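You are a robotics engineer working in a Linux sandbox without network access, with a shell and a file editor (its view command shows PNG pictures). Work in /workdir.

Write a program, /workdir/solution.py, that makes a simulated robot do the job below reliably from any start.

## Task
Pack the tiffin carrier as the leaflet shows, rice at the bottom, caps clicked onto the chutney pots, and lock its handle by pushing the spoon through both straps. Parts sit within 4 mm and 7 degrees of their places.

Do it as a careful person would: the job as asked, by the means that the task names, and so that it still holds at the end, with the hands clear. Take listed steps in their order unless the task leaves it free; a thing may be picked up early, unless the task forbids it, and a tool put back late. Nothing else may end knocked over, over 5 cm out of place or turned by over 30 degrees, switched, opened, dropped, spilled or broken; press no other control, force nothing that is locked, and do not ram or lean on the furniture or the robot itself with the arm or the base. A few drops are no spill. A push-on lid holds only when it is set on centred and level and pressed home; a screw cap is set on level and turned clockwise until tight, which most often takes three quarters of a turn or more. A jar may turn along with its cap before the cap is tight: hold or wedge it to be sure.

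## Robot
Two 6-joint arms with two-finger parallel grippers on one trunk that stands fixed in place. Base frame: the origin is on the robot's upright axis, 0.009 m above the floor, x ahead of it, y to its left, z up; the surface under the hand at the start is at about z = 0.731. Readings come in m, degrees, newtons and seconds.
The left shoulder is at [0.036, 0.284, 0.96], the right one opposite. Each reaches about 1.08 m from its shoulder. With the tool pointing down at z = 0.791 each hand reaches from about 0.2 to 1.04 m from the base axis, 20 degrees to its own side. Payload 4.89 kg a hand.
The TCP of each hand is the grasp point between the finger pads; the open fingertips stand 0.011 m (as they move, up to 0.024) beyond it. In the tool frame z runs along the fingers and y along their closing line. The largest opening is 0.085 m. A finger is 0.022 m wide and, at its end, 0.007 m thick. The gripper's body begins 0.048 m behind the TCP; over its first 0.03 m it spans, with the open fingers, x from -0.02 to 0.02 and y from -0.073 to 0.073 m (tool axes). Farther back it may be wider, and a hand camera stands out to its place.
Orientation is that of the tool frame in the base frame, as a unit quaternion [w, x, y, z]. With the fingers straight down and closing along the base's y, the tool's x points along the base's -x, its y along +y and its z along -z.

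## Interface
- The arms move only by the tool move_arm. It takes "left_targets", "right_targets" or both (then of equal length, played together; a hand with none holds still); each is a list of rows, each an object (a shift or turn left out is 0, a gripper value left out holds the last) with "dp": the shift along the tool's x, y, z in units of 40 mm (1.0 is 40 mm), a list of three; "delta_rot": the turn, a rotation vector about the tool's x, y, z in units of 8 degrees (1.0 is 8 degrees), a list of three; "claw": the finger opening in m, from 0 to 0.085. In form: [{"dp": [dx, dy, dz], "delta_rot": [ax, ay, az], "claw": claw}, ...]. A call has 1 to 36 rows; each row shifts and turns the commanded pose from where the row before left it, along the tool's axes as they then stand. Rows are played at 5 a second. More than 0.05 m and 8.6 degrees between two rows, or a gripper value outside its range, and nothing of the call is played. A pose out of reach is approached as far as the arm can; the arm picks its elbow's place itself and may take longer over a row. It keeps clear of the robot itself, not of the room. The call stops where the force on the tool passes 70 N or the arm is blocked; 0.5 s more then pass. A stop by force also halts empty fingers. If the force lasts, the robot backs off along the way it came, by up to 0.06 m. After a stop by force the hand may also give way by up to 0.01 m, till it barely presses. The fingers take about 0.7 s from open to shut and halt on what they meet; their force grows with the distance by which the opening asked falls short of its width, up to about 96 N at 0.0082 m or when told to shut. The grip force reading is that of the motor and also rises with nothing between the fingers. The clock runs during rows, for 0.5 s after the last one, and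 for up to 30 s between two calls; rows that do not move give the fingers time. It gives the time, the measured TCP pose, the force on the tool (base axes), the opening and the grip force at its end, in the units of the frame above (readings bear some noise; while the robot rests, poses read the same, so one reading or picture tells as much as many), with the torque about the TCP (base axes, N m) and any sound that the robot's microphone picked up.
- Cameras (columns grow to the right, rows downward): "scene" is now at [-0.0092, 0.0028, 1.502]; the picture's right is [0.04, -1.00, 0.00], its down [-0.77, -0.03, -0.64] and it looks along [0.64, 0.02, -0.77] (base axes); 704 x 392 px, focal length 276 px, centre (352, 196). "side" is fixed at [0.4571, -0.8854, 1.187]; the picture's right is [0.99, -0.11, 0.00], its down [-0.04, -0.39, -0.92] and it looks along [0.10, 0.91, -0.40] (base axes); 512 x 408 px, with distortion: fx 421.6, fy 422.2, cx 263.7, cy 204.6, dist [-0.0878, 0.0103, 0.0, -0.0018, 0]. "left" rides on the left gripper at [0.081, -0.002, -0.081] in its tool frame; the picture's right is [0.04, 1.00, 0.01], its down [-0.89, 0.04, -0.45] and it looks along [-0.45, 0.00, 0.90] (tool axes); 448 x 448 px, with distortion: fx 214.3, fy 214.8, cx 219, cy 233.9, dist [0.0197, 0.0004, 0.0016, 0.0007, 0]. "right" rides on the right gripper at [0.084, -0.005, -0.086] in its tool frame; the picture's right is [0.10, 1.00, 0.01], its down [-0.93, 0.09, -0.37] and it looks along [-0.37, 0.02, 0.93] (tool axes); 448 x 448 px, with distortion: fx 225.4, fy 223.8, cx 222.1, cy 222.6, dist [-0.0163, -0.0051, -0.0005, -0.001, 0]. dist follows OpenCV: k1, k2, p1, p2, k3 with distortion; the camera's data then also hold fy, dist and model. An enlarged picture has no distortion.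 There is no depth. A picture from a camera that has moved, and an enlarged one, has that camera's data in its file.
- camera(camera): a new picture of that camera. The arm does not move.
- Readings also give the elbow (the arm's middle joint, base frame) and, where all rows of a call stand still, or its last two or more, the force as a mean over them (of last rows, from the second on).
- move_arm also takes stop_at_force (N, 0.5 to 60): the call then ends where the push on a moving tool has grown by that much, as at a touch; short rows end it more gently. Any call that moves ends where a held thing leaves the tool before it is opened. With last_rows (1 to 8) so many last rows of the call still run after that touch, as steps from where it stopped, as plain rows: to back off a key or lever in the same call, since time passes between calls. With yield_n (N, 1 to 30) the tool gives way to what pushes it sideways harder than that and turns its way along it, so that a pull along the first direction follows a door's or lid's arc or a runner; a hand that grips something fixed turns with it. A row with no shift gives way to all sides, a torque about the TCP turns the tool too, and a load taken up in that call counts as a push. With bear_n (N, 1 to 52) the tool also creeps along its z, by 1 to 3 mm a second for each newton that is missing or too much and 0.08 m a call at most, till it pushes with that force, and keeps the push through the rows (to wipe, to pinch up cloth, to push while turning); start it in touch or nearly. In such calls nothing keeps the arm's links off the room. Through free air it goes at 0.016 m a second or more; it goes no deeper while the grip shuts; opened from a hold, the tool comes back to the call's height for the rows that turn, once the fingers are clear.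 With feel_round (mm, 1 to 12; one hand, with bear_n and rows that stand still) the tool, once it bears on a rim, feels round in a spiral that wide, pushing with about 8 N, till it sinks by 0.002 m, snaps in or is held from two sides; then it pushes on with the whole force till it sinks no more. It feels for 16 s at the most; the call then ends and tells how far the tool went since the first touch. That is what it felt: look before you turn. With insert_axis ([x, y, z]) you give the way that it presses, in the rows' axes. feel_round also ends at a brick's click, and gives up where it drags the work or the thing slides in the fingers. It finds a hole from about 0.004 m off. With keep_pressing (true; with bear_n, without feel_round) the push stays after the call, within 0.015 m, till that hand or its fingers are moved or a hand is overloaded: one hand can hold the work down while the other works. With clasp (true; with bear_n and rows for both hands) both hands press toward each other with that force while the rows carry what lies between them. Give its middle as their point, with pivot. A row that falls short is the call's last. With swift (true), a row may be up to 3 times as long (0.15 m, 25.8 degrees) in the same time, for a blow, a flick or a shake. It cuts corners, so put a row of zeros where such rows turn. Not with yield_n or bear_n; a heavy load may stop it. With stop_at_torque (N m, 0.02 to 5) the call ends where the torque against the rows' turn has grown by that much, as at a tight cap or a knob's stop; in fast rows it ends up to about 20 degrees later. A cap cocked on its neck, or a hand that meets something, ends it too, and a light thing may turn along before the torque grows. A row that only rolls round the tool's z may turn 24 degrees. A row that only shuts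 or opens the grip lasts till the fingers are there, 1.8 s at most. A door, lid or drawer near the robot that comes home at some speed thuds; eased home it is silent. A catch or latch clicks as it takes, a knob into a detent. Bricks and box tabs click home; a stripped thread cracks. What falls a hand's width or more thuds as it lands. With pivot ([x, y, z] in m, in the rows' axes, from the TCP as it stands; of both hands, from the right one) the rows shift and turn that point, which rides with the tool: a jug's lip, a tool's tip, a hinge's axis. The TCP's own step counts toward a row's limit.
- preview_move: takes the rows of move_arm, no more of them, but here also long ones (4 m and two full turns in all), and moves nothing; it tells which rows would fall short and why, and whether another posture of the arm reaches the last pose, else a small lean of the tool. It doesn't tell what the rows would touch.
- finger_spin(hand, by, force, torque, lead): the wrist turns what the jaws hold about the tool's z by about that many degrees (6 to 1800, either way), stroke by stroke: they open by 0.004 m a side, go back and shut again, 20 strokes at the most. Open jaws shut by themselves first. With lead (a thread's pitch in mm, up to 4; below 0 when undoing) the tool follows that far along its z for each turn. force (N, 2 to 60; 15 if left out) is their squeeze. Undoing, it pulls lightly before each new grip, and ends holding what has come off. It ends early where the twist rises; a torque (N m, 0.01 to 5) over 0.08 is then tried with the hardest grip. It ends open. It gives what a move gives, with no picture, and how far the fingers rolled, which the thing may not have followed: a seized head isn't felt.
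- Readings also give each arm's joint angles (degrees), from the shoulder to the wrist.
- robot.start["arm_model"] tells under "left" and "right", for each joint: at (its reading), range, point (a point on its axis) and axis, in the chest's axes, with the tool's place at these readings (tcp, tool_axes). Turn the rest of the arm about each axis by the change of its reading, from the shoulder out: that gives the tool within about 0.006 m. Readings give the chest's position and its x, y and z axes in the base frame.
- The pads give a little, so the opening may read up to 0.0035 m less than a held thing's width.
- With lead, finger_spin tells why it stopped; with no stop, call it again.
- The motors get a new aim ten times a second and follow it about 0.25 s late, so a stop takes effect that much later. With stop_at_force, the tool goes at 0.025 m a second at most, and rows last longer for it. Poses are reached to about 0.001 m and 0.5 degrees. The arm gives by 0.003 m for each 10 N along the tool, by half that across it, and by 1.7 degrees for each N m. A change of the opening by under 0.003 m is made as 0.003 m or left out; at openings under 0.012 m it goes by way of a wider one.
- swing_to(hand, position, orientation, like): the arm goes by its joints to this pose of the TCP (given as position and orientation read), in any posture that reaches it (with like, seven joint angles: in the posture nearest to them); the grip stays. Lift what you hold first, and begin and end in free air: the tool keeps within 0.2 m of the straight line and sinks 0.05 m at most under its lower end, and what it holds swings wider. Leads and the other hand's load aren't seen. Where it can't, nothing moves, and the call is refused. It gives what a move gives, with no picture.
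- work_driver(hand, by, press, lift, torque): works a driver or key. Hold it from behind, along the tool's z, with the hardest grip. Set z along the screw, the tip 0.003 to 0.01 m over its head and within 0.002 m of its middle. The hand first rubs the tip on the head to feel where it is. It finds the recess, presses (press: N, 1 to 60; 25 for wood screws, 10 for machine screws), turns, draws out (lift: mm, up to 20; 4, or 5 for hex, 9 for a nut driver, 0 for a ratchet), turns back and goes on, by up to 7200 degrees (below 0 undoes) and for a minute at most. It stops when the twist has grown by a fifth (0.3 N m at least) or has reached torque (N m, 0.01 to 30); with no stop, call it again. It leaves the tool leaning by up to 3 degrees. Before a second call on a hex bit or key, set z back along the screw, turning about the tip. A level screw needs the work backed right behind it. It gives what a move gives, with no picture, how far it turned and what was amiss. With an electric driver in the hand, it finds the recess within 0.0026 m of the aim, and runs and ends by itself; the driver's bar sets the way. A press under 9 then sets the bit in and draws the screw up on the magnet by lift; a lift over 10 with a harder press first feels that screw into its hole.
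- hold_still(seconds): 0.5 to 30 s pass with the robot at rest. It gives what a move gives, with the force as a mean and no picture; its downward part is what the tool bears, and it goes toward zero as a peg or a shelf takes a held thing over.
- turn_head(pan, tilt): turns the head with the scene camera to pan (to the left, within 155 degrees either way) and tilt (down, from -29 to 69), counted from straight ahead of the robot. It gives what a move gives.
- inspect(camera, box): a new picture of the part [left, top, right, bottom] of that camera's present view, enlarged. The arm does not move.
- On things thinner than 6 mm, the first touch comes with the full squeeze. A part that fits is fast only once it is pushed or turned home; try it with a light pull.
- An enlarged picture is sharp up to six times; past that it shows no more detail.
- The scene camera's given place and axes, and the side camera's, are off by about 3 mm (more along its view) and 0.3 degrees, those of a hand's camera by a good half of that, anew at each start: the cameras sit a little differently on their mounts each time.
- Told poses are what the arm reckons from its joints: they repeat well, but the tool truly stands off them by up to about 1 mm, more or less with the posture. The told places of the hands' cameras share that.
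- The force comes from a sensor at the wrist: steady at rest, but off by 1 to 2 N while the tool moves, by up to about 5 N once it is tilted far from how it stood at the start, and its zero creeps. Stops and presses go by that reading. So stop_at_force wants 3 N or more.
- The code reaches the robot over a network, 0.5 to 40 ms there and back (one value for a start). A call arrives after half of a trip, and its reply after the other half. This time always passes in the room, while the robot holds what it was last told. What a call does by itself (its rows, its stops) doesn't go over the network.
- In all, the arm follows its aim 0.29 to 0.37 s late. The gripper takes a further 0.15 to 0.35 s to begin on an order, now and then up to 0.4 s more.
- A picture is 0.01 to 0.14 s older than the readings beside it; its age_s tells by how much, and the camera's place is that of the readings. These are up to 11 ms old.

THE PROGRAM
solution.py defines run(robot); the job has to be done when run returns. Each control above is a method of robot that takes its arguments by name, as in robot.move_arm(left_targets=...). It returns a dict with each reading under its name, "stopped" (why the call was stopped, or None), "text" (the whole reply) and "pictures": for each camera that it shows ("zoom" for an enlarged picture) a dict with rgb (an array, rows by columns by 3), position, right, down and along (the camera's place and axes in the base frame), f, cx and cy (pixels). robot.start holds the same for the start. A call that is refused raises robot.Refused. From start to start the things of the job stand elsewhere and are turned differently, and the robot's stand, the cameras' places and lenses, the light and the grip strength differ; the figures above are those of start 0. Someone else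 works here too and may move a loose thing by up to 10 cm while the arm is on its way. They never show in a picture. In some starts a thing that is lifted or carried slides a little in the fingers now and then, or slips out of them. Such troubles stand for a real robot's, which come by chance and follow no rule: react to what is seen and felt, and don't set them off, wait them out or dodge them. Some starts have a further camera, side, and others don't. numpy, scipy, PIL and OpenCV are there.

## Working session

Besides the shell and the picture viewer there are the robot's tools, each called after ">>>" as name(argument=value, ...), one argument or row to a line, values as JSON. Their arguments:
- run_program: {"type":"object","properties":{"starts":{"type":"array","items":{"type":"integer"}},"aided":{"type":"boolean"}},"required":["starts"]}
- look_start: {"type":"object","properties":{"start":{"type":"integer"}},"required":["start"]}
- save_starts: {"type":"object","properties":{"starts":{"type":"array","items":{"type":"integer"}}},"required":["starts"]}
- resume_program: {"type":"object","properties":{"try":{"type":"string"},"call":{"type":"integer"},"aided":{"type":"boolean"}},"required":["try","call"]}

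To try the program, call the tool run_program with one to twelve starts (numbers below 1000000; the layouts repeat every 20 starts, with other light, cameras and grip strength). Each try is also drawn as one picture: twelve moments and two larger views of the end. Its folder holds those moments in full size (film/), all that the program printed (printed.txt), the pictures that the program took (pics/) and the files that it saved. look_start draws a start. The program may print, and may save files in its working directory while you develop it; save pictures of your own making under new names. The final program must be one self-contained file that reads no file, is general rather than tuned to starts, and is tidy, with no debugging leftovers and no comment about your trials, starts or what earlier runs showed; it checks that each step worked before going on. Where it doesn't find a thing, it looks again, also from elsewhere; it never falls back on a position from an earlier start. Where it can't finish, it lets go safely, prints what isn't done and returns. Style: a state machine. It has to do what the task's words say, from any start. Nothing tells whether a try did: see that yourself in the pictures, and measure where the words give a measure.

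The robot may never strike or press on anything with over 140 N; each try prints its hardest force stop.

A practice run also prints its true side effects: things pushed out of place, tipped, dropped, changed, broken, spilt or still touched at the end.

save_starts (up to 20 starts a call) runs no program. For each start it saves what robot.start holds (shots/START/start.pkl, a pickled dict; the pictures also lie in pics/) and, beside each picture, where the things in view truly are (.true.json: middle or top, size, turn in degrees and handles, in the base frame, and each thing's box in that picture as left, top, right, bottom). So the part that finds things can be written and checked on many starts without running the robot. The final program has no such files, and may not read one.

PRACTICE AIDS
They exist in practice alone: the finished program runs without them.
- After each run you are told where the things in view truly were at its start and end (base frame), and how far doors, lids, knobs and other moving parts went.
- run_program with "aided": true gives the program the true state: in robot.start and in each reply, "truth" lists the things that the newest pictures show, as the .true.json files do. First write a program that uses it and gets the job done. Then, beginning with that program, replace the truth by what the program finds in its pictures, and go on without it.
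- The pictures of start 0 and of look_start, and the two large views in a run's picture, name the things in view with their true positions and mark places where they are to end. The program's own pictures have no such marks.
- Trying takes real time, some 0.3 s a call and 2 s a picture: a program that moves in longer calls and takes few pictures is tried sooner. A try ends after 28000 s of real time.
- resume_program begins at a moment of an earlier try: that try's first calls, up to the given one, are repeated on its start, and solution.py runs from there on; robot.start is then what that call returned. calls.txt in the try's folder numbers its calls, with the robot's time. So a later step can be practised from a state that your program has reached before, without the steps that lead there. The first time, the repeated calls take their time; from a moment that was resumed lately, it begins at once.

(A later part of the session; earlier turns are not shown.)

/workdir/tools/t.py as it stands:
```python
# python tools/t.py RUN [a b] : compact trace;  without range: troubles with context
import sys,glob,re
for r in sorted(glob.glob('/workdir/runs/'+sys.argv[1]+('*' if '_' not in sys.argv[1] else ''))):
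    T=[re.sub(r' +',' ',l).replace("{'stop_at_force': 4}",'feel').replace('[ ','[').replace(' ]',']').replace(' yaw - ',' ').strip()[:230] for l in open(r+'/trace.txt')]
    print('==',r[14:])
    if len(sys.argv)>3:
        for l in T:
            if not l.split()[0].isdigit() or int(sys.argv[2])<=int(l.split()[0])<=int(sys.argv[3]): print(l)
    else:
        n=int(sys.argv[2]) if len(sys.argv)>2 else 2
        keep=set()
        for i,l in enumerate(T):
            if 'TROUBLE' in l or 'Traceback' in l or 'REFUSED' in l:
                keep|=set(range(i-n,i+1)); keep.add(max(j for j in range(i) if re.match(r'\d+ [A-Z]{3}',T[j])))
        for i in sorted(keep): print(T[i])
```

```bash
cd /workdir && python tools/t.py 049_start149 615 735 | cut -c1-190
```

```text
== 049_start149
617 #157 take spoon q 0.87 [601.2 -23.7 762.7] d [-0.5 0.1 -0.1] yaw -94.0 tilt 0.0 | err [0.2 -0.7 0.7] yaw -0.0 tilt* 0
618 r feel [594.1 -116.9 810.4] F [-0.2, 0.9, 1.3] w 40.3 g 0.0
619 r feel [594.1 -116.8 778.4] F [0.1, 0.5, 1.6] w 40.3 g 0.1
620 r claw 31.9 [594.1 -116.9 778.4] F [0.3, 0.6, 1.5] w 31.4 g 0.0
621 r claw 1.6 [594.1 -116.9 778.6] F [0.3, 0.2, 1.8] w 29.2 g 66.3
622 r {'stop_at_force': 5} [594.3 -116.9 824.2] F [-0.3, 0.3, 0.0] w 29.2 g 66.6
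623 #158 measure_load spoon q 0.89 [601.3 -23.4 808.1] d [0.4 0.3 -0.] yaw -94.3 tilt 0.3 | err [0.3 -0.4 1.1] yaw -0.3 tilt* 0
624 AIM spoon
629 #159 measure_load spoon q 0.91 [717.8 -106.4 1022.4] d [-0.1 1.1 -0.] yaw -95.9 tilt 0.4 | err [-0.3 0.6 0.4] yaw 0.1 tilt* 1
629 #160 remeasure seated handle q 0.62 [802.6 -41.5 911.9] d [-0. 0. -0.1] yaw 83.9 tilt 0.0
629 cost 0.15 [790.6 -154. 932.4] yaw -96 pitch 52.4 roll 0.2 way [-18.9 -176.7 0.] cpu 0.4
629 THREAD spoon
632 #161 measure_spoon spoon q 0.72 [779.4 -239. 916.1] d [-0.2 -2. 0.2] yaw -95.8 tilt 0.7 | err [-0.6 -2. 1.1] yaw 0.2 tilt* 0
632 rel tip [-86.7 2.6 5.1] neck [-243.7 1.6 3.3]
633 r feel [771.3 -331.2 932.7] F [-0.6, 0.3, 0.3] w 29.2 g 66.4
635 r {'stop_at_force': 3} [775.6 -298.6 933.3] F [-0.6, 0.3, 0.1] w 29.2 g 66.8
636 #162 measure_spoon spoon q 0.72 [785.7 -208.6 916.4] d [-0.2 -2.2 -0.8] yaw -96.4 tilt 0.1 | err [-0.3 -3.6 0.4] yaw 0.6 tilt* 1
636 rel tip [-57.8 -1.3 4.2] neck [-214.8 -0.6 4.2]
637 r feel [774.6 -298.8 933.1] F [-0.1, 0.7, 0.0] w 29.2 g 66.8
638 r {'stop_at_force': 3} [788.3 -175.7 933.6] F [-0.5, 0.5, 0.6] w 29.2 g 67.0
639 #163 measure_spoon spoon q 0.49 [797.6 -84.5 916.9] d [0.1 1.1 0.] yaw -95.8 tilt 0.1 | err [-0.4 -2.5 0.9] yaw 0.2 tilt* 1
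639 rel tip [58.6 0.8 4.7] neck [-98.4 0.1 4.5]
640 r feel [788.9 -175.6 933.4] F [-0.4, 0.6, 0.1] w 29.2 g 67.3
642 r {'stop_at_force': 3} [791.5 -150.4 933.4] F [-0.8, 0.3, 0.2] w 29.2 g 67.0
643 #164 measure_spoon spoon q 0.56 [801.9 -55.8 916.2] d [0.4 3.5 -0.1] yaw -96.3 tilt 0.1 | err [-0.1 1.2 0.2] yaw -0.3 tilt* 1
643 rel tip [85.7 -1. 3.8] neck [-71.3 -0.6 4.2]
644 r feel [791.5 -150.4 933.4] F [-0.8, 0.0, 0.3] w 29.2 g 66.5
645 r {'stop_at_force': 3} [790.9 -153.8 933.2] F [-0.4, 0.7, 0.2] w 29.2 g 66.9
646 #165 measure_spoon spoon q 0.57 [800.9 -62.6 916.1] d [-0.4 -3.4 0.1] yaw -96.3 tilt 0.1 | err [-0.1 -2.6 0.1] yaw 0.7 tilt* 1
646 rel tip [79.2 -0.8 3.7] neck [-77.8 -0.4 4.1]
647 r feel [790.9 -153.8 933.1] F [-0.2, 0.6, 0.2] w 29.2 g 66.6
648 r {'stop_at_force': 3} [790.8 -151.3 933.7] F [-0.1, 0.2, 0.3] w 29.2 g 67.2
649 #166 measure_spoon spoon q 0.52 [800.2 -56.6 916.5] d [0.3 3.5 -0.1] yaw -95.7 tilt 0.2 | err [-0.8 0.5 0.5] yaw 0.3 tilt* 1
649 rel tip [84.8 1.5 4.] neck [-72.2 0.3 4.4]
650 r feel [790.8 -151.3 933.6] F [-0.5, 0.3, 0.4] w 29.2 g 67.0
651 r {'stop_at_force': 3} [790.1 -154. 933.3] F [-0.3, 0.5, 0.0] w 29.2 g 66.9
652 #167 measure_spoon spoon q 0.52 [800.1 -63.6 916.4] d [-0.5 -4.3 -0.3] yaw -96.3 tilt 0.1 | err [0.1 -3.6 0.4] yaw 0.7 tilt* 0
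652 rel tip [78.3 -0.3 4.4] neck [-78.7 0.3 4.1]
653 r feel [790.7 -154.6 933.9] F [-1.0, 1.1, 0.0] w 29.2 g 67.3
654 r {'stop_at_force': 3} [791.6 -150.6 933.6] F [-0.7, 0.9, 0.3] w 29.2 g 66.7
655 #168 measure_spoon spoon q 0.54 [801.9 -55.8 916.6] d [0.5 4.3 -0.2] yaw -96.2 tilt 0.1 | err [-0.1 1.2 0.6] yaw -0.2 tilt* 0
655 rel tip [85.6 -1. 4.6] neck [-71.4 -0.7 4.3]
656 r feel [790.7 -150.7 933.5] F [-0.4, 0.5, -0.2] w 29.2 g 66.5
657 r {'stop_at_force': 3} [789.9 -154.5 933.8] F [-0.5, 0.7, 0.3] w 29.2 g 66.9
658 #169 measure_spoon spoon q 0.54 [799.8 -63.8 916.3] d [-0.4 -3.8 0.5] yaw -96.2 tilt 0.6 | err [-0.2 -2.7 0.3] yaw -0.2 tilt* 1
658 rel tip [78.1 0.3 3.2] neck [-78.9 0.5 4.7]
659 r feel [790.8 -154.5 933.1] F [-0.2, 0.9, 0.3] w 29.2 g 66.6
660 r {'stop_at_force': 3} [791.5 -150.2 933.] F [-0.3, 0.6, 0.2] w 29.2 g 66.4
661 #170 measure_spoon spoon q 0.50 [801. -55.6 916.5] d [0.4 3.5 -0.1] yaw -95.8 tilt 0.5 | err [-0. 0.3 0.5] yaw 0.2 tilt* 0
661 rel tip [85.7 0.7 4.8] neck [-71.3 -0.3 4.]
662 r feel [790.6 -150.4 933.7] F [-0.3, 0.8, 0.6] w 29.2 g 67.1
663 r {'stop_at_force': 3} [790.4 -153.9 933.5] F [-0.1, 1.0, 0.1] w 29.2 g 66.3
664 #171 measure_spoon spoon q 0.55 [800.5 -62.5 916.4] d [-0.3 -3. 0.1] yaw -96.3 tilt 1.3 | err [-0.5 -2.5 0.4] yaw 0.7 tilt* 1
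664 rel tip [79.2 -0.4 3.6] neck [-77.7 0.1 4.5]
665 r feel [790.4 -153.9 933.3] F [-0.3, 0.8, 0.0] w 29.2 g 67.4
666 r {'stop_at_force': 3} [790.7 -151.6 933.2] F [-0.3, 0.6, 0.3] w 29.2 g 67.1
667 #172 measure_spoon spoon q 0.50 [801.1 -56.3 916.5] d [0.4 3.8 -0.3] yaw -96.3 tilt 3.7 | err [0.1 1.7 0.5] yaw -0.3 tilt* 0
667 rel tip [84.2 -0.2 4.7] neck [-71.3 0. 4.]
668 r feel [791.7 -150.9 933.9] F [-0.6, 0.8, 0.3] w 29.2 g 66.7
669 r {'stop_at_force': 3} [791.1 -153.5 933.5] F [-0.3, 1.1, 0.4] w 29.2 g 66.8
670 #173 measure_spoon spoon q 0.45 [800.7 -58.4 916.8] d [-0. -0.2 0.2] yaw -95.8 tilt 9.7 | err [-0.3 0.6 0.8] yaw 0.2 tilt* 0
670 rel tip [76.9 1.6 5.1] neck [-70.2 -0.7 4.3]
671 r feel [791. -152.5 934.1] F [-0.1, 1.2, 0.2] w 29.2 g 66.6
672 r {'stop_at_force': 3} [790.7 -154.3 933.6] F [-0.6, 0.9, 0.1] w 29.2 g 67.2
673 #174 measure_spoon spoon q 0.50 [801. -61.7 916.2] d [-0.3 -2.5 0.1] yaw -96.3 tilt 10.9 | err [-0.1 -0.7 0.1] yaw -0.3 tilt* 1
673 rel tip [72.2 0.5 3.3] neck [-72.2 -1. 4.4]
674 r feel [791.8 -147.3 934.4] F [-0.6, 0.8, 0.2] w 29.2 g 67.1
675 r {'stop_at_force': 3} [792.4 -145.1 934.1] F [-1.1, 0.3, 0.7] w 29.2 g 66.9
676 #175 measure_spoon spoon q 0.33 [802. -54.8 917.6] d [-0.2 -2.5 0.2] yaw -96.1 tilt 32.2 | err [-1. -4. 0.1] yaw -0.1 tilt* 0
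676 rel tip [34.5 3.9 6.1] neck [-39.9 -3.5 4.8]
677 r feel [792.6 -144.7 933.9] F [-0.5, 0.8, 0.6] w 29.2 g 66.4 TOUCH
678 r {'stop_at_force': 3} [792.6 -145.6 934.2] F [-0.7, 0.3, 1.1] w 29.2 g 66.9
679 #176 measure_spoon spoon q 0.40 [802.5 -53.2 915.6] d [-0. -0.2 -0.7] yaw -96.0 tilt 31.9 | err [-0.5 -1.3 -0.9] yaw -0.0 tilt* 1
679 rel tip [36. 3.6 2.4] neck [-38.3 -3.9 4.]
680 r feel [793.1 -143.3 933.7] F [-0.3, 0.0, 1.1] w 29.2 g 66.7 TOUCH
681 r {'stop_at_force': 3} [793. -144.7 933.7] F [-0.4, 0.8, 1.3] w 29.2 g 65.9
682 #177 measure_spoon spoon q 0.41 [802.7 -52.8 915.7] d [-0.1 -0.6 0.] yaw -96.0 tilt 28.4 | err [-0.3 -1.8 0.3] yaw -0.0 tilt* 1
682 rel tip [44.8 3.3 2.] neck [-42.8 -3.9 4.4]
683 r feel [792.6 -143.2 933.9] F [-0.2, -0.2, 0.3] w 29.2 g 66.4 TOUCH
684 r {'stop_at_force': 3} [793. -144.7 933.5] F [-0.3, 0.4, 0.4] w 29.2 g 67.0
685 #178 measure_spoon spoon q 0.41 [802.9 -52.8 915.5] d [-0.1 -0.7 -0.1] yaw -96.2 tilt 28.4 | err [-0.1 -1.9 0.2] yaw -0.2 tilt* 1
685 rel tip [44.8 3. 1.7] neck [-42.9 -4. 4.4]
686 r feel [792.9 -143.2 933.7] F [-0.6, -0.5, 0.5] w 29.2 g 66.8 TOUCH
687 r {'stop_at_force': 3} [793. -144.6 933.5] F [-0.7, 0.8, 0.2] w 29.2 g 66.6
688 #179 measure_spoon spoon q 0.40 [802.7 -52.4 914.6] d [-0. -0.4 -0.9] yaw -96.0 tilt 28.5 | err [-0.3 -1.5 -0.7] yaw -0.0 tilt* 1
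688 rel tip [45.1 3.4 4.4] neck [-42.4 -3.8 1.4]
689 r feel [792.8 -143.1 933.7] F [-0.7, -0.1, 0.4] w 29.2 g 66.8 TOUCH
690 r {'stop_at_force': 3} [792.9 -144.6 933.3] F [0.0, 0.8, 0.5] w 29.2 g 66.9
691 #180 measure_spoon spoon q 0.40 [802.8 -52.5 914.6] d [-0. -0.4 -0.9] yaw -96.1 tilt 28.5 | err [-0.2 -1.6 -0.8] yaw -0.1 tilt* 1
691 rel tip [45. 3.1 4.2] neck [-42.5 -3.9 1.5]
692 r feel [792.7 -142.9 933.5] F [-0.6, -0.2, 0.5] w 29.2 g 67.4 TOUCH
693 r {'stop_at_force': 3} [792.8 -144.7 933.3] F [-0.4, 1.0, 0.5] w 29.2 g 66.5
694 #181 measure_spoon spoon q 0.41 [802.8 -52.3 914.6] d [-0. -0.2 -0.8] yaw -96.1 tilt 28.5 | err [-0.3 -1.5 -0.8] yaw -0.1 tilt* 1
694 rel tip [45.2 3.2 4.2] neck [-42.3 -3.8 1.5]
695 r feel [792.8 -143.1 933.9] F [-0.3, 0.3, 0.3] w 29.2 g 66.8 TOUCH
696 r {'stop_at_force': 3} [792.8 -144.6 933.7] F [-0.2, 0.8, 0.4] w 29.2 g 66.4
697 #182 measure_spoon spoon q 0.39 [802.6 -52.3 916.] d [-0. -0.3 0.2] yaw -96.1 tilt 28.3 | err [-0.4 -1.3 0.6] yaw -0.1 tilt* 1
697 rel tip [45.2 3.5 2.1] neck [-42.4 -3.7 4.8]
698 r feel [792.3 -142.9 933.5] F [-0.3, 0.1, 0.6] w 29.2 g 67.0 TOUCH
699 r {'stop_at_force': 3} [793.1 -145.1 933.6] F [-1.3, 0.8, 0.4] w 29.2 g 66.9
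700 #183 measure_spoon spoon q 0.37 [802.8 -53.3 916.1] d [-0.1 -0.8 0.3] yaw -96.0 tilt 28.4 | err [-0.2 -2.3 -0.3] yaw -0.0 tilt* 1
700 rel tip [44.4 3.2 2.3] neck [-43.3 -4. 4.8]
701 r feel [792.8 -143.2 933.6] F [-0.9, -0.3, 0.5] w 29.2 g 67.1 TOUCH
702 r {'stop_at_force': 3} [793. -144.8 933.3] F [-0.3, 0.6, 0.5] w 29.2 g 66.5
703 #184 measure_spoon spoon q 0.41 [802.7 -52.5 914.9] d [-0. -0.3 -0.4] yaw -96.0 tilt 28.4 | err [-0.3 -1.6 -0.4] yaw -0.0 tilt* 1
703 rel tip [45. 3.4 4.6] neck [-42.5 -3.9 1.8]
704 r feel [792.7 -143.1 934.1] F [-0.7, -0.2, 0.4] w 29.2 g 66.5 TOUCH
705 r {'stop_at_force': 3} [792.9 -145.1 933.9] F [-2.5, 0.0, 1.4] w 29.2 g 67.5
706 #185 measure_spoon spoon q 0.34 [802.8 -53.1 911.7] d [-0. -0.7 -4.9] yaw -96.1 tilt 28.4 | err [-0.2 -2.2 -4.7] yaw -0.1 tilt* 1
706 rel tip [44.6 3.2 -0.4] neck [-43.1 -4. -0.1]
707 r feel [792.7 -142.7 933.8] F [-0.8, 0.0, 0.3] w 29.2 g 66.1 TOUCH
708 r {'stop_at_force': 3} [792.5 -145.3 933.5] F [-0.8, 1.0, 0.5] w 29.2 g 66.8
709 #186 measure_spoon spoon q 0.42 [802.5 -52.5 915.1] d [0. 0.2 -0.4] yaw -96.1 tilt 28.4 | err [-0.5 -0.7 -0.2] yaw -0.1 tilt* 1
709 rel tip [44.9 3.4 4.8] neck [-42.6 -3.7 2.]
710 r feel [792.9 -143.1 933.5] F [-0.5, -0.1, 0.5] w 29.2 g 66.6 TOUCH
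711 r {'stop_at_force': 3} [792.9 -144.8 933.6] F [-0.2, 0.8, 0.7] w 29.2 g 66.9
712 #187 measure_spoon spoon q 0.39 [802.8 -52.5 916.1] d [-0. -0.3 0.5] yaw -96.1 tilt 28.3 | err [-0.2 -1.6 0.7] yaw -0.1 tilt* 1
712 rel tip [45. 3.2 2.3] neck [-42.6 -3.9 4.8]
713 r feel [792.7 -142.9 933.4] F [-0.2, 0.2, 0.9] w 29.2 g 66.6 TOUCH
714 r {'stop_at_force': 3} [792.7 -144.7 933.2] F [-0.4, 0.8, 0.6] w 29.2 g 67.0
715 #188 measure_spoon spoon q 0.42 [802.6 -52.3 915.] d [-0. -0.1 -0.1] yaw -96.1 tilt 28.5 | err [-0.4 -1.4 -0.3] yaw -0.1 tilt* 1
715 rel tip [45.2 3.4 4.8] neck [-42.3 -3.7 1.8]
716 r feel [792.7 -142.7 934.] F [-0.1, 0.5, 0.2] w 29.2 g 67.3 TOUCH
717 r {'stop_at_force': 3} [792.8 -145.4 933.7] F [-0.4, 0.7, 0.1] w 29.2 g 66.6
718 #189 measure_spoon spoon q 0.42 [802.5 -55. 915.6] d [-0.2 -2.1 0.1] yaw -96.1 tilt 32.0 | err [-0.5 -3.1 0.1] yaw -0.1 tilt* 1
718 rel tip [34.3 3.5 2.7] neck [-39.9 -4. 3.8]
719 r feel [792.7 -143. 933.7] F [0.0, 0.1, 0.7] w 29.2 g 66.6 TOUCH
720 r {'stop_at_force': 3} [793. -144.6 933.3] F [-0.1, 1.0, 0.4] w 29.2 g 66.5
721 #190 measure_spoon spoon q 0.39 [803. -51.6 915.9] d [0. 0.5 0.5] yaw -96.2 tilt 28.3 | err [0. -0.6 0.5] yaw -0.2 tilt* 1
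721 rel tip [46. 3.1 2.3] neck [-41.6 -4. 4.5]
722 r feel [792.6 -143. 933.6] F [0.1, -0.1, 0.1] w 29.2 g 66.5 TOUCH
723 r {'stop_at_force': 3} [792.7 -144.3 933.6] F [-0.1, 0.9, 0.7] w 29.2 g 66.4
723 !! TROUBLE it doesn't go through the straps
723 RECOVER spoon
724 #191 measure_load spoon q 0.29 [798.2 -77.7 915.1] d [-4.5 -25.9 -0.4] yaw -96.8 tilt 28.4 | err [-4.8 -26.7 -0.2] yaw -0.8 tilt* 1
726 SET_ASIDE spoon
729 r feel [599.1 -97. 799.8] F [-0.8, 1.0, 0.8] w 29.2 g 66.9
730 r feel [599.6 -96.3 779.] F [-0.2, 0.8, 2.0] w 29.2 g 66.9 TOUCH
731 r claw 40.6 [599.5 -96.4 778.7] F [-0.3, 0.5, 1.2] w 40.3 g 0.0
732 !! TROUBLE it was set aside for a better grip
732 RECOVER spoon
732 LOOK spoon right
```

```bash
cd /workdir && python tools/t.py 049_start120 390 500 | grep -E "#|CHECK|PRESS|TROUBLE" | cut -c1-170
```

```text
390 #82 measure_load pot q 0.92 [681.7 -281.6 788.4] d [0.3 0.9 -0.3] yaw 0.1 tilt 0.6 | err [0.8 1.3 -1.1] tilt* 0
396 #83 measure_load pot q 0.73 [772.3 -12.3 948.3] d [0.3 -0.1 -0.] yaw 78.7 tilt 1.2 | err [-1. -0.4 -1.2] tilt* 0
396 #84 remeasure green tin q 0.70 [699. 33.5 829.1] d [0.1 0.1 0.1] yaw 93.8 tilt 0.0 | err [1. 0.5 -2.4] yaw -0.2 tilt* 0
396 #85 remeasure straps q 0.57 [697.8 31.6 743.8] d [0.6 0.3 0.] yaw 93.5 tilt 0.0
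400 #86 measure_load pot q 0.80 [730.5 35.7 883.3] d [0.3 -0.3 0.2] yaw 79.2 tilt 0.9 | err [-0.3 -0.2 -1.2] tilt* 1
405 #87 measure_load pot q 0.87 [730.8 34.7 842.9] d [-0.1 -0. -0.] yaw 79.2 tilt 1.1 | err [-0.9 -0.2 -0.7] tilt* 1
411 CHECK pot 1
415 #88 remeasure green tin q 0.72 [698.9 33.2 829.2] d [-0.1 -0.3 0.] yaw 93.9 tilt 0.0 | err [0.9 0.2 -2.3] yaw -0.1 tilt* 0
415 #89 remeasure straps q 0.55 [698.1 32. 743.8] d [0.2 0.4 0.] yaw 93.0 tilt 0.0
415 #90 check pot q 0.78 [731.4 36.4 833.7] d [1.2 1. 0.1] yaw 93.9 tilt 0.0 | err [0.4 0.4 -1.8] tilt* 0
420 #91 look pot q 0.82 [680.7 393.4 742.2] d [-0. 0. -1.1] yaw 0.0 tilt 0.0 | err [-0.3 0.4 -0.3] tilt* 0
423 #92 take pot q 0.99 [680.2 393.4 743.7] d [-0.5 0. 1.5] yaw 0.0 tilt 0.0 | err [-0.8 0.4 1.2] tilt* 0
429 #93 measure_load pot q 1.00 [680.4 393.3 786.4] d [-0.4 0.1 -0.2] yaw 0.1 tilt 0.3 | err [-0.7 0.4 0.9] tilt* 0
435 #94 measure_load pot q 0.64 [774.2 -11.6 946.3] d [-0. 0.4 0.] yaw 63.8 tilt 0.4 | err [-0.9 0.5 1.8] tilt* 0
435 #95 remeasure green tin q 0.80 [698.6 33.6 832.3] d [-0.3 0.4 3.1] yaw 93.8 tilt 0.0 | err [0.6 0.6 0.8] yaw -0.2 tilt* 0
435 #96 remeasure straps q 0.91 [697.4 31.3 743.8] d [-0.7 -0.7 0.] yaw 93.8 tilt 0.0
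439 #97 measure_load pot q 0.76 [667.2 31.5 885.9] d [0.1 -0.5 0.1] yaw 63.8 tilt 0.2 | err [-0.8 -0.6 1.4] tilt* 0
445 CHECK pot 2
449 #98 remeasure green tin q 0.78 [698.8 33.8 832.] d [0.2 0.1 -0.3] yaw 93.8 tilt 0.0 | err [0.8 0.8 0.5] yaw -0.2 tilt* 0
449 #99 remeasure straps q 0.90 [697.6 31.5 743.8] d [0.2 0.2 0.] yaw 93.8 tilt 0.0
449 #100 check pot q 0.87 [668.4 32.1 836.5] d [0.9 0.5 0.] yaw 93.8 tilt 0.0 | err [0.4 0.1 1.] tilt* 0
455 #101 look cap q 0.87 [616. -292.3 743.2] d [-1. 0. 0.1] yaw 0.0 tilt 0.0 | err [-0. -0.3 0.7] tilt* 0
458 #102 take cap q 0.95 [615.6 -292.6 741.2] d [-0.3 -0.2 -2.1] yaw 0.0 tilt 0.0 | err [-0.4 -0.6 -1.3] tilt* 0
464 #103 measure_load cap q 0.99 [615.4 -292. 787.4] d [-0.5 0.2 -0.2] yaw -0.3 tilt 0.6 | err [-0.6 0. -1.1] tilt* 0
470 #104 measure_load cap q 0.88 [805.2 -9.7 949.1] d [-0.1 0.2 -0.] yaw -11.3 tilt 1.2 | err [-0.7 0.3 -1.4] tilt* 1
470 #105 remeasure pot q 0.93 [731.6 36.7 833.3] d [0.3 -0.2 -3.2] yaw 93.8 tilt 0.0 | err [0.6 0.7 -2.2] tilt* 0
474 #106 measure_load cap q 0.90 [731.8 36.8 885.3] d [0.1 -0.4 0.] yaw -11.3 tilt 0.4 | err [-0.2 -0.2 -1.2] tilt* 2
479 CHECK cap 1
483 #107 remeasure green tin q 0.76 [698.8 33.4 829.5] d [0. -0.3 -2.6] yaw 93.8 tilt 0.0 | err [0.8 0.4 -2.] yaw -0.2 tilt* 0
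483 #108 remeasure straps q 0.52 [696.9 32.2 743.8] d [-0.7 0.7 0.] yaw 94.0 tilt 0.0
483 #109 check cap q 0.81 [731. 36.5 858.1] d [-0.6 0.1 5.2] yaw 93.8 tilt 0.0 | err [0. 0.5 0.6] tilt* 0
483 !! TROUBLE it doesn't sit right
489 #110 remeasure green tin q 0.82 [698.7 33.8 832.1] d [-0.1 0.4 2.6] yaw 93.7 tilt 0.0 | err [0.7 0.8 0.6] yaw -0.3 tilt* 0
489 #111 remeasure straps q 0.91 [697.8 31.5 743.8] d [0.9 -0.7 0.] yaw 93.7 tilt 0.0
493 #112 look cap q 0.80 [731.1 37.1 859.3] d [0.2 0.3 3.8] yaw 93.7 tilt 0.0 | err [0.1 1.1 1.8] tilt* 0
493 PRESS cap 1
```

```bash
cd /workdir && cat src/e_sight.py
```

```text
# --------------------------------------------------------------------------------------- finding and measuring

@dataclass
class Fit:
    """A part's pose and size, and the share of its visible outline that lies on edges in the pictures."""
    pose: Pose
    scale: float
    quality: float
    correction: Pose


# How far from the outline edges are sought, in each round of a fit.
CLOSE_REACHES, REACHES, WIDE_REACHES = (1.2, 1, 0.6), (3, 2, 1, 0.6), (4, 3, 2, 1, 1, 0.6)


def best_of(fits):
    return max(fits, key=attrgetter("quality"), default=None)


def nearest_edges(view, outline, tint, reach):
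    """For each outline point: the direction across the edge, the way to the best edge, and that edge's strength."""
    across = unit(np.cross(outline.tangents, view.pose.p - outline.points))
    step = view.pixel_size(outline.points.mean(axis=0))
    count = max(2, int(reach / step) + 1)
    offsets = np.arange(-count - 2, count + 3)
    line = outline.points[:, None] + across[:, None] * (offsets * step)[:, None]
    profile = sum(view.sample(view.tones, line + outline.tangents[:, None] * step * k) for k in (-1.5, 0, 1.5)) / 3
    fall = (profile[:, :-2] - profile[:, 2:]) / 2
    sense = outline.sense[:, None]
    strength = np.where(sense, sense * (fall @ tint), np.sqrt((fall ** 2).mean(axis=2)))
    before, here, after = strength[:, :-2], strength[:, 1:-1], strength[:, 2:]
    merit = np.where((here >= before) & (here > after), here, 0) * np.exp(-0.5 * (offsets[2:-2] / count) ** 2)
    best = np.arange(len(merit)), merit.argmax(axis=1)
    fraction = 0.5 * (after - before)[best] / np.maximum((2 * here - before - after)[best], 1e-6)
    return across, (offsets[2:-2][best[1]] + np.clip(fraction, -0.5, 0.5)) * step, here[best] * (merit[best] > 0)


def fit(kind, views, guess, scale, slack, reaches=REACHES, pivot=None):
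    """Lays a part's outline onto the edges in the views.

    The slack says how far each unknown may be off: shift and turn in the pivot's axes, then, where given, the
    scale, and shift and turn of the camera on its mount.
    """
    pivot, views = pivot or guess, [copy(view) for view in views]
    slack = np.r_[slack, np.zeros(13 - len(slack))]
    found, gone = Fit(guess, scale, 0.0, Pose()), np.zeros(13)
    for reach in reaches:
        middle = (found.pose @ guess.inverse() @ pivot).p
        slopes, errors, strengths = [], [], []
        for view in views:
            whole = kind.seen(found.pose, found.scale, view.pose.p)
            outline = whole[view.shows(whole.points)]
            if len(outline.points) < 8:
                continue
            across, error, strength = nearest_edges(view, outline, kind.tint, reach)
            levers, rays = outline.points - middle, outline.points - view.pose.p
            slopes.append(np.c_[across @ pivot.axes, np.radians(np.cross(levers, across)) @ pivot.axes,
                                np.sum((outline.points - found.pose.p) * across, axis=1),
                                -across @ view.pose.axes, -np.radians(np.cross(rays, across)) @ view.pose.axes])
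            errors.append(error)
            strengths.append(strength)
        if not slopes:
            return Fit(guess, scale, 0.0, Pose())
        slopes, errors = np.vstack(slopes) * slack, np.concatenate(errors)
        trust = np.clip(np.concatenate(strengths) / 4 - 0.25, 0, 1)
        change = np.zeros(13)
        for spread in np.geomspace(reach, max(reach / 4, 0.2), 8):
            weighted = slopes.T * 2 * trust / (1 + ((errors - slopes @ change) / spread) ** 2) ** 2
            change = np.linalg.solve(weighted @ slopes + np.eye(13), weighted @ errors - gone)
        gone += change
        borne = np.exp(-2 * (errors - slopes @ change) ** 2) * (trust > 0.1)
        quality = borne.sum() / max(len(borne), 0.4 * len(whole.points))
        change *= slack
        about = Pose(middle, pivot.axes)
        pose = about @ turn(*change[3:6]).moved(change[:3]) @ about.inverse() @ found.pose
        nudge = turn(*change[10:]).moved(change[7:10])
        for view in views:
            view.pose = view.pose @ nudge
        found = Fit(pose, found.scale * (1 + change[6]), quality, found.correction @ nudge)
    return found


def refit(kind, views, guesses, scale, slack):
    """The best fit from several guesses. A fit has to be the better the further it lies from the first guess."""
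    def merit(found):
        change = guesses[0].inverse() @ found.pose
        return found.quality - 0.02 * (np.linalg.norm(change.p) + abs(change.yaw))
    close = fit(kind, views, guesses[0], scale, slack, CLOSE_REACHES)
    return max([close] + [fit(kind, views, guess, scale, slack) for guess in guesses], key=merit)


def spot(kind, view, around, extent, scale, yaws=(0,), cell=1.5, most=1):
    """Slides a part's outline over the level plane round a pose; gives the best (score, pose) pairs."""
    margin = int(1.3 * kind.radius * scale / cell) + 3
    xs, ys = (cell * np.arange(-int(half / cell) - margin, int(half / cell) + margin + 1) for half in extent)
    middle = around.p + UP * kind.level * scale
    plane = (middle + lattice(xs, ys, 0)).reshape(len(xs), len(ys), 3)
    blur = 0.4 * cell / view.pixel_size(middle)
    plan = view.sample(cv2.GaussianBlur(view.tones @ np.float32(kind.tint), (0, 0), blur), plane)
    rise = np.tensordot((1, 1j), np.gradient(cv2.GaussianBlur(plan, (0, 0), 0.7)), 1)
    rise *= view.shows(plane) / np.hypot(np.abs(rise), 4)
    scores = []
    for yaw in yaws:
        outline = kind.seen(around @ turn(z=yaw), scale, view.pose.p)
        outline = outline[outline.sense == outline.sense.max()]
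        power = 1 if outline.sense[0] else 2    # squaring a direction drops its sign
        rays = outline.points - view.pose.p
        inward = unit(np.cross(outline.tangents, rays)[:, :2])
        cells = (view.pose.p + rays * (middle - view.pose.p)[2] / rays[:, 2:] - middle)[:, :2] / cell
        cells = np.rint(cells - outline.sense[0] * inward / 2).astype(int) + margin
        stencil = np.zeros((2 * margin + 1,) * 2, complex)
        np.add.at(stencil, tuple(np.clip(cells, 0, 2 * margin).T), (inward @ (1, 1j)) ** power / len(rays))
        scores.append(sum(cv2.matchTemplate(np.float32(half(rise ** power)), np.float32(half(stencil)), cv2.TM_CCORR)
                          for half in (np.real, np.imag)))
    best, turned = np.max(scores, axis=0), np.argmax(scores, axis=0)
    peaks = np.argwhere(best == cv2.dilate(best, np.ones((int(20 / cell) | 1,) * 2)))
    peaks = peaks[np.argsort(-best[tuple(peaks.T)])[:most]]
    return [(float(best[i, j]), around.moved((xs[i + margin], ys[j + margin], 0)) @ turn(z=yaws[turned[i, j]]))
            for i, j in peaks]


def support(kind, views, scale, pose):
    """How well a part's outline at a pose is borne out by the views, from 0 to 1."""
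    borne = [np.zeros(1)]
    for view in views:
        outline = kind.seen(pose, scale, view.pose.p)
        _, error, strength = nearest_edges(view, outline, kind.tint, 1.2)
        borne.append((np.clip(strength / 6, 0, 1) * np.exp(-error ** 2))[view.shows(outline.points)])
    return np.concatenate(borne).mean()


def likeliest(kind, view, scale, poses, most):
    """Those of many poses, all much alike, in which a part's outline lies best on the picture's edges."""
    outline = kind.seen(Pose(), scale, poses[0].inverse() @ view.pose.p)
    points = np.array([pose @ outline.points for pose in poses])
    along = unit(view.pixels(poses[0] @ (outline.points + outline.tangents)) - view.pixels(points[0]))
    rises = np.gradient(cv2.GaussianBlur(view.tones @ np.float32(kind.tint), (0, 0), 1))
    across = np.abs(view.sample(rises[0], points) * along[:, 0] - view.sample(rises[1], points) * along[:, 1])
    return [poses[index] for index in np.argsort(-np.mean(across / (across + 4), axis=1))[:most]]


def triangulate(kind, views, guess, scale, extent, height_known=False):
    """Spots a part near a guess in each view and puts it where the lines of sight meet."""
    guess, lift = guess.levelled(), UP * kind.level * scale
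    yaws = range(-6, 7) if len(kind.yaws) > 1 else (0,)
    weights = np.diag([1e-3, 1e-3, 1e3 if height_known else 1e-3])
    total = weights @ (guess.p + lift)
    for view in views:
        _, pose = spot(kind.plain, view, guess, (extent, extent), scale, yaws, 1.0)[0]
        ray = unit(pose.p + lift - view.pose.p)
        weights += np.eye(3) - np.outer(ray, ray)
        total += view.pose.p - ray * (ray @ view.pose.p)
    return Pose(np.linalg.solve(weights, total) - lift, pose.axes)


def measure_mount(views, tin, scale):
    """Fits the size of a tin, and how the camera sits on the hand, to views from all round that tin."""
    slack, reaches = (8, 8, 8, 0, 0, 0, 0.03, 2, 2, 2, 0.2, 0.2, 0.2), (6, 4, 3, 2, 1, 0.6, 0.6)
    return best_of(fit(ANY_TIN, views, triangulate(ANY_TIN, views, tin, size, 30), size, slack, reaches)
                   for size in scale * span(0.95, 1.05, 0.026))


def measure(kind, views, guess, scale, extent=25, twist=90, seated=False):
    """The pose of a part near a guess.

    It counts as level, and if it should be seated as at the height guessed, unless the views clearly say otherwise.
    """
    fits, spin = [], 3 * bool(kind.period)
    for height_known in (True, False) if seated else (False,):
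        pose = triangulate(kind, views, guess, scale, extent, height_known)
        if kind in TINS:
            turned = (pose @ turn(z=yaw) for yaw in span(-twist, twist, 1.5))
            pose = max(turned, key=partial(support, kind, views, scale))
        guesses, rise = ([guess, pose], 0.2) if height_known else ([pose], 5)
        fits.append(refit(kind, views, guesses, scale, (5, 5, rise, 0, 0, spin)))
    lowest = guess.p[2] - 3 if seated else -np.inf
    if fits[-1].pose.p[2] < lowest:
        fits, pose = fits[:1], fits[0].pose
    best = fits[-1] if fits[-1].quality > fits[0].quality + 0.1 else fits[0]
    if kind in (FRAME, LADDU):
        return best
    middle = shift(z=kind.level * scale)
    if seated and kind.proper in TIERS:     # one side may ride on the rim below
        riding = fit(kind, views, best.pose, scale, (2, 2, 3, 3, 3), (1.5, 1, 0.6, 0.6), best.pose @ middle)
        best = riding if riding.pose.tilt > 1 and riding.quality > best.quality + 0.025 else best
    starts = [pose @ middle @ turn(*lean) for lean in (circle(20, 0, 4) if kind.small else [(0, 0)])]
    slack = 5, 5, 5, 15 * (kind.proper is not SPOON), 15, spin     # the spoon is too narrow to show a roll
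    tilted = best_of(fit(kind, views, start @ middle.inverse(), scale, slack, WIDE_REACHES, start) for start in starts)
    margin = 0.06 + 0.07 * kind.small + 0.07 * seated
    return tilted if tilted.quality > best_of(fits).quality + margin and tilted.pose.p[2] > lowest else best


def measure_held(kind, views, tool, held, scale, hands):
    """The pose of a part in the fingers, where it may have slid or turned between the pads."""
    sought = kind.light_or_dark if kind in TINS else kind.on_any_ground
    slides = [shift(x=5), shift(x=-5), shift(z=5), shift(z=-5)]
    slides += [turn(y=angle) for angle in (6, -6, 14, -14) if kind not in (IDLI, LADDU)]
    slid, doubt = [PADS @ slide @ PADS.inverse() @ held for slide in slides], 0.12
    if kind is HANDLE:  # its slots and ends are easily taken for one another
        sought, doubt = HELD_HANDLE, 0.02
        turned = [tool @ PADS @ turn(y=angle) @ PADS.inverse() @ held for angle in span(-15, 15, 1.2)]
        slides = lattice(span(-6, 6, 1.2), 0, span(-16, 6, 2)) @ (tool @ held).axes.T
        guesses = [tool @ held] + [pose.moved(slide) for pose, slide in product(turned, slides)]
        slid = [tool.inverse() @ pose for pose in likeliest(sought, views[0], scale, guesses, 8)]
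    if kind in TINS:    # a tin slides along its wall, and sags only if one hand holds it
        slid = [held.raised(z) @ turn(z=yaw) for z, yaw in product((0, 5), (0, 3, -3, 6, -6, 9, -9))][1:]
        axes, slack, doubt = tool.axes, (1, 0.1 * hands ** 2, 2, 1.5 if hands == 1 else 0.2, 1.5, 2), 0.03
    elif kind.small:    # one view tells little about its distance
        axes, slack = views[0].pose.axes, (1.5, 1.5, 0.25, 1.5 * (kind in (POT, CAP)))
    else:
        axes, slack = (tool @ held).axes, (1, 1, 0.1 if kind.proper is SPOON else 1, 1.5, 1.5, 2 * bool(kind.period))
    fits, merits = [], []
    for pose, reaches in [(held, CLOSE_REACHES)] + [(pose, WIDE_REACHES) for pose in [held] + slid]:
        start = tool @ pose
        found = fit(sought, views, start, scale, slack, reaches, Pose(tool @ PADS.p, axes))
        fits.append(found)
        merits.append(found.quality - doubt * (np.linalg.norm(found.pose.p - start.p) / 4 + (pose is not held)))
    return fits[np.argmax(merits)]


def sight_spoon(view, handle, spoon, scale):
    """The spoon as seen from the side. The view is laid onto the handle first, so that its errors cancel."""
    found = best_of(fit(SEATED_HANDLE, [view], pose, scale, (3, 3, 0, 0, 0, 1))
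                    for _, pose in spot(SEATED_HANDLE, view, handle, (22, 22), scale, cell=1.0, most=4))
    if found.quality < 0.45:
        return Fit(spoon, scale, 0.0, Pose())
    view.pose = handle @ found.pose.inverse() @ view.pose
    bowl, kind = shift(x=BOWL_AT * scale), SPOON.on_any_ground
    guesses = [spoon @ bowl @ turn(y=pitch).raised(z) @ bowl.inverse()
               for z, pitch in product(span(-6, 6, 1.6), span(-8, 8, 0.7))]
    guesses.sort(key=partial(support, kind, [view], scale), reverse=True)
    return best_of(refit(kind, [view], [guess @ shift(x) for x in (0, 4, -4)], scale, (3, 0, 3, 0, 2))
                   for guess in guesses[:6])


@dataclass
class Look:
    """A part's face in a picture: its colour, how much brighter it is than its surroundings, and how broken up."""
    warmth: float
    green: float
    contrast: float
    roughness: float


def look_of(kind, view, pose, scale):
    rings = np.array([circle(kind.radius * share, kind.level, 48) for share in (0.2, 0.4, 0.5, 0.6, 1.25)])
    tones = view.sample(view.tones, pose @ (scale * rings))
    light = tones[:4].mean(axis=2)
    red, green, blue = np.moveaxis(tones[:4], 2, 0) / light
    return Look(np.median(red - blue), np.percentile(green - np.maximum(red, blue), 75),
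                light.mean() / np.median(tones[4]), 10 * np.abs(np.diff(light[2:], 2)).mean() / light.mean())


# How many parts there are of each kind, the least score of their outline, and their look. The larger come first.
SIGNS = {
    LEAFLET: (1, 0.60, lambda look: True),
    FRAME: (1, 0.70, lambda look: look.roughness < 0.3),
    LID: (1, 0.72, lambda look: look.roughness < 0.17),
    RICE_TIN: (1, 0.45, lambda look: look.warmth > 0.22 and look.roughness > 0.3),
    GREEN_TIN: (1, 0.45, lambda look: look.green > 0.075),
    QUARTERED_TIN: (1, 0.45, lambda look: look.warmth <= 0.22 and look.green <= 0.075 and look.roughness >= 0.17),
    SPOON: (1, 0.75, lambda look: True),
    HANDLE: (1, 0.65, lambda look: True),
    TOPPLED_HANDLE: (1, 0.58, lambda look: True),
    CAP: (2, 0.35, lambda look: look.warmth < -0.15),
    POT: (2, 0.50, lambda look: look.warmth > 0.15 and look.green < -0.07),
    LADDU: (2, 0.60, lambda look: look.warmth > 0.3),
    IDLI: (4, 0.33, lambda look: abs(look.warmth) <= 0.15 and look.contrast > 1.3 and look.roughness < 0.25),
}


def mistaken(kind, views, found):
    """Whether an open tin was taken for the lid, whose outline it has."""
    return kind is LID and all(look_of(LID, view, found.pose, found.scale).roughness > 0.5 for view in views)


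def as_it_lies(kind, views, pose, bench):
    """The kind of a part, or its fallen form: that shows by its height, or by whether its hollow side is up."""
    board, scale = bench.board.p[2], bench.scale
    if kind.proper is CAP:
        return UPTURNED_CAP if support(CAP_HOLLOW, views, scale, pose) > 0.25 else CAP
    if kind in (HANDLE, UPTURNED_HANDLE):
        return UPTURNED_HANDLE if 35 < pose.p[2] - board < 70 else HANDLE
    if kind.proper is SPOON:
        off_its_rests = (pose @ (BOWL_AT, 0, 0))[2] < board + 6
        if (off_its_rests or bench.rests) and support(SPOON_HOLLOW, views, scale, pose) < 0.12:
            return UPTURNED_SPOON
        return FLAT_SPOON if off_its_rests else SPOON
    return kind


def recognise(kind, view, around, extent, scale, on_steel=False):
    """A fit for all that looks like a part of a kind, on the level plane round a point."""
    (count, least, suits), sought = SIGNS[kind], kind.plain
    if on_steel:
        sought, least = sought.on_any_ground, 0.65 * least
    cell = 4 if kind is LEAFLET else 2.5 if len(kind.yaws) > 1 else 1.5
    for score, pose in spot(sought, view, Pose(around), extent, scale, kind.yaws, cell, 4 * count):
        if score > least and suits(look_of(kind, view, pose, scale)):
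            found = fit(sought, [view], pose, scale, (4, 4, 0, 0, 0, 3 * bool(sought.period), 0.03))
            found.quality = (score + found.quality) / 2
            if found.quality > least:
                yield found
```

```bash
cd /workdir && cat dev/log.py && for r in runs/049_*; do echo $r; grep -E "mount|scale" $r/printed.txt | head -4 | cut -c1-200; done
```

```text
# ---- development wrapper (never part of the final file)
import pickle, time, traceback, sys
LOG, FITS, TRACE = [], [], []
np.set_printoptions(precision=1, suppress=True, linewidth=200)
TRUTH = {}
NAMES = {"rice tin": "rice", "quartered tin": "quartered", "green tin": "green", "pot": "chutney", "straps": "frame", "tin": " tin"}


KINDS = {k.name: k for k in list(globals().values())[::-1] if isinstance(k, Kind)} | {n: k for n, k in list(globals().items()) if isinstance(k, Kind)}
def kname(k): return [n for n, o in KINDS.items() if o.lie is k.lie][0] if k.lie else k.name


def say(*a):
    TRACE.append("%4d " % (len(LOG) - 1) + " ".join(str(x) for x in a))


def slim(reply):
    out = dict(reply)
    out["pictures"] = {k: dict(p, rgb=cv2.imencode(".jpg", p["rgb"][..., ::-1], [1, 97, cv2.IMWRITE_JPEG_SAMPLING_FACTOR, cv2.IMWRITE_JPEG_SAMPLING_FACTOR_444])[1]) for k, p in reply.get("pictures", {}).items()}
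    return out


class Tap:
    def __init__(self, robot):
        self._robot, self.start, self.Refused = robot, robot.start, robot.Refused
        LOG.append(("start", {}, slim(robot.start)))

    def __getattr__(self, name):
        def call(**kw):
            try:
                reply = getattr(self._robot, name)(**kw)
            except self.Refused as e:
                LOG.append((name, kw, {"refused": str(e)})); say("REFUSED", e)
                raise
            LOG.append((name, kw, slim(reply)))
            if reply.get("pictures"): TRUTH["now"] = reply.get("truth") or []
            if name == "move_arm":
              for h in [h for h in ("left", "right") if h + "_targets" in kw]:
                rows = kw[h + "_targets"]
                extra = [l[:110] for l in reply["text"].split("\n") if "heard" in l or "reach" in l]
                if len([k for k in kw if "targets" in k]) == 2 or reply["stopped"] or extra or "dp" not in rows[0] or "stop_at_force" in kw and len(rows) < 36:
                    say("   ", h[0], {k: v for k, v in kw.items() if "targets" not in k} or "", "claw %.1f" % (1000 * rows[0]["claw"]) if "claw" in rows[0] else "", 1000 * np.array(reply[h + "_position"]), "F", reply[h + "_force"], "w %.1f g %.1f" % (1000 * reply[h + "_gripper_width"], reply[h + "_grip_force"]),
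                        ("TOUCH" if "as much as was asked" in reply["stopped"] else reply["stopped"][:200]) if reply["stopped"] else "", extra or "")
            return reply
        return call


def versus(kind, pose, scale):
    ts = [t for t in TRUTH.get("now", []) if NAMES.get(kind.name, kind.name) in t["name"] and t["size"][0] < .26]
    if not ts: return ""
    t = min(ts, key=lambda t: np.linalg.norm(1000 * np.array(t["centre"]) - pose @ (0, 0, 500 * t["size"][2])))
    d = pose @ (0, 0, 500 * t["size"][2]) - 1000 * np.array(t["centre"])
    return "| err %s yaw %s tilt* %s" % (d, "%.1f" % wrap(pose.yaw - t["yaw"], 180) if kind.period else "-", t["tilt"])


_vi = View.__init__
def _view_init(self, picture, correction, tool=None, opening=None):
    _vi(self, picture, correction, tool, opening)
    self.info = (len(LOG) - 1, (correction.p, correction.axes), tool and (tool.p, tool.axes), opening)
View.__init__ = _view_init


def _spy(f):
    def g(kind, views, guess, scale, *a, **k):
        r = f(kind, views, guess, scale, *a, **k)
        who = sys._getframe(1).f_code.co_name
        if hasattr(Packer, who):
            FITS.append(dict(who=who, kind=kname(kind), views=[v.info for v in views], guess=(guess.p, guess.axes), pose=(r.pose.p, r.pose.axes), scale=r.scale, quality=r.quality, truth=TRUTH.get("now")))
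            say("  #%d" % (len(FITS) - 1), who, kname(kind), "q %.2f" % r.quality, r.pose.p, "d", r.pose.p - guess.p, "yaw %.1f tilt %.1f" % (r.pose.yaw, r.pose.tilt), "s %.4f" % r.scale if r.scale != scale else "", versus(kind, r.pose, scale))
        return r
    return g
fit, measure = _spy(fit), _spy(measure)
_mm = measure_mount
def measure_mount(views, tin, scale):
    def calibrate(): return _spy(lambda *a: _mm(views, tin, scale))(ANY_TIN, views, tin, scale)
    return calibrate()
_rf = refit
def refit(kind, views, guesses, scale, slack):
    if sys._getframe(1).f_code.co_name != "remeasure": return _rf(kind, views, guesses, scale, slack)
    def remeasure(): return _spy(lambda *a: _rf(kind, views, guesses, scale, slack))(kind, views, guesses[0], scale)
    return remeasure()
_mh = measure_held
def measure_held(kind, views, tool, held, scale, hands):
    def measure_load(): return _spy(lambda *a: _mh(kind, views, tool, held, scale, hands))(kind, views, tool @ held, scale)
    return measure_load()

_ss = sight_spoon
def sight_spoon(view, handle, spoon, scale):
    def measure_spoon(): return _spy(lambda *a: _ss(view, handle, spoon, scale))(SPOON, [view], spoon, scale)
    before = view.pose
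    r = measure_spoon(); c = before.inverse() @ view.pose
    FITS[-1]["views"] = [(view.info[0], (c.p, c.axes), None, None)]; FITS[-1]["handle"] = (handle.p, handle.axes)
    e = handle.inverse() @ r.pose
    say("      rel tip", e @ (-99 * scale, 0, 0) / scale, "neck", e @ (58 * scale, 0, 0) / scale)
    return r


import io, base64, zlib
SNAPS = {}
def freeze(packer, name):
    class P(pickle.Pickler):
        def persistent_id(self, o):
            if isinstance(o, Kind): return ("kind", kname(o))
            if isinstance(o, Tap): return ("robot", 0)
            if isinstance(o, type) and globals().get(o.__name__) is o: return ("class", o.__name__)
            if isinstance(o, np.ndarray) and o.ndim == 3 and o.dtype == np.uint8: return ("rgb", o.shape)
    b = io.BytesIO(); P(b, 1 + 1).dump((packer, name)); return zlib.compress(b.getvalue())
def thaw(blob, robot):
    class U(pickle.Unpickler):
        def persistent_load(self, i):
            return {"kind": lambda: KINDS[i[1]], "robot": lambda: robot, "class": lambda: globals()[i[1]], "rgb": lambda: np.zeros(i[1], np.uint8)}[i[0]]()
    return U(io.BytesIO(zlib.decompress(blob))).load()
RESUME = None


def _state(name):
    f = getattr(Packer, name)
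    def g(self):
        t = time.process_time()
        if name in ("choose", "take", "hand_over", "aim", "place", "thread", "set_aside", "check", "press", "recover"): SNAPS[len(LOG) - 1] = freeze(self, name)
        if name != "choose": say(name.upper(), self.step and self.step.name, self.arm.name if name in ("take", "look") else "")
        try:
            return f(self)
        except Trouble as e:
            say("!! TROUBLE", e); raise
        finally:
            if name in ("plan", "aim") and self.visit:
                g_ = self.visit.goal
                say("    cost %.2f" % self.visit.cost, g_.p, "yaw %.0f pitch %.1f roll %.1f" % ((g_ @ turn(y=180)).yaw, np.degrees(np.arcsin(g_.axes[2, 0])), np.degrees(np.arcsin(g_.axes[2, 1]))), "way", self.visit.way, "cpu %.1f" % (time.process_time() - t))
            if name in ("survey", "search") and self.bench: say("    parts", len(self.bench.loose()))
    setattr(Packer, name, g)
for _s in State: _state(_s.name.lower())

_run = run


def run(robot):
    t0 = time.time()
    try:
        if RESUME:
            packer, name = thaw(base64.b64decode(RESUME[min(RESUME, key=lambda t: abs(t - robot.start["time_s"]))]), Tap(robot))
            for a in packer.arms:
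                if not hasattr(a, 'helpers'): a.helpers = {}; a.wrist = -UP * a.hand_length
                if not hasattr(a, 'margin'): a.margin = 0.
            packer.arms[1].other, packer.arms[0].other = packer.arms
            if not hasattr(packer.bench, 'rests'): packer.bench.rests = next((p.home for p in packer.bench.parts + [packer.part] if p.kind is SPOON), None)
            packer.run(State[name.upper()])
        else:
            _run(Tap(robot))
    except Exception:
        say(traceback.format_exc()); print(traceback.format_exc()[-600:])
    finally:
        pickle.dump((LOG, FITS, SNAPS), open("log.pkl", "wb"))
        open("trace.txt", "w").write("\n".join(TRACE) + "\n")
        print("real %.0f s, cpu %.0f s, calls %d" % (time.time() - t0, time.process_time(), len(LOG)))
runs/049_start104
runs/049_start120
runs/049_start140
runs/049_start141
runs/049_start142
runs/049_start143
runs/049_start144
runs/049_start145
runs/049_start146
runs/049_start147
runs/049_start148
runs/049_start149
```

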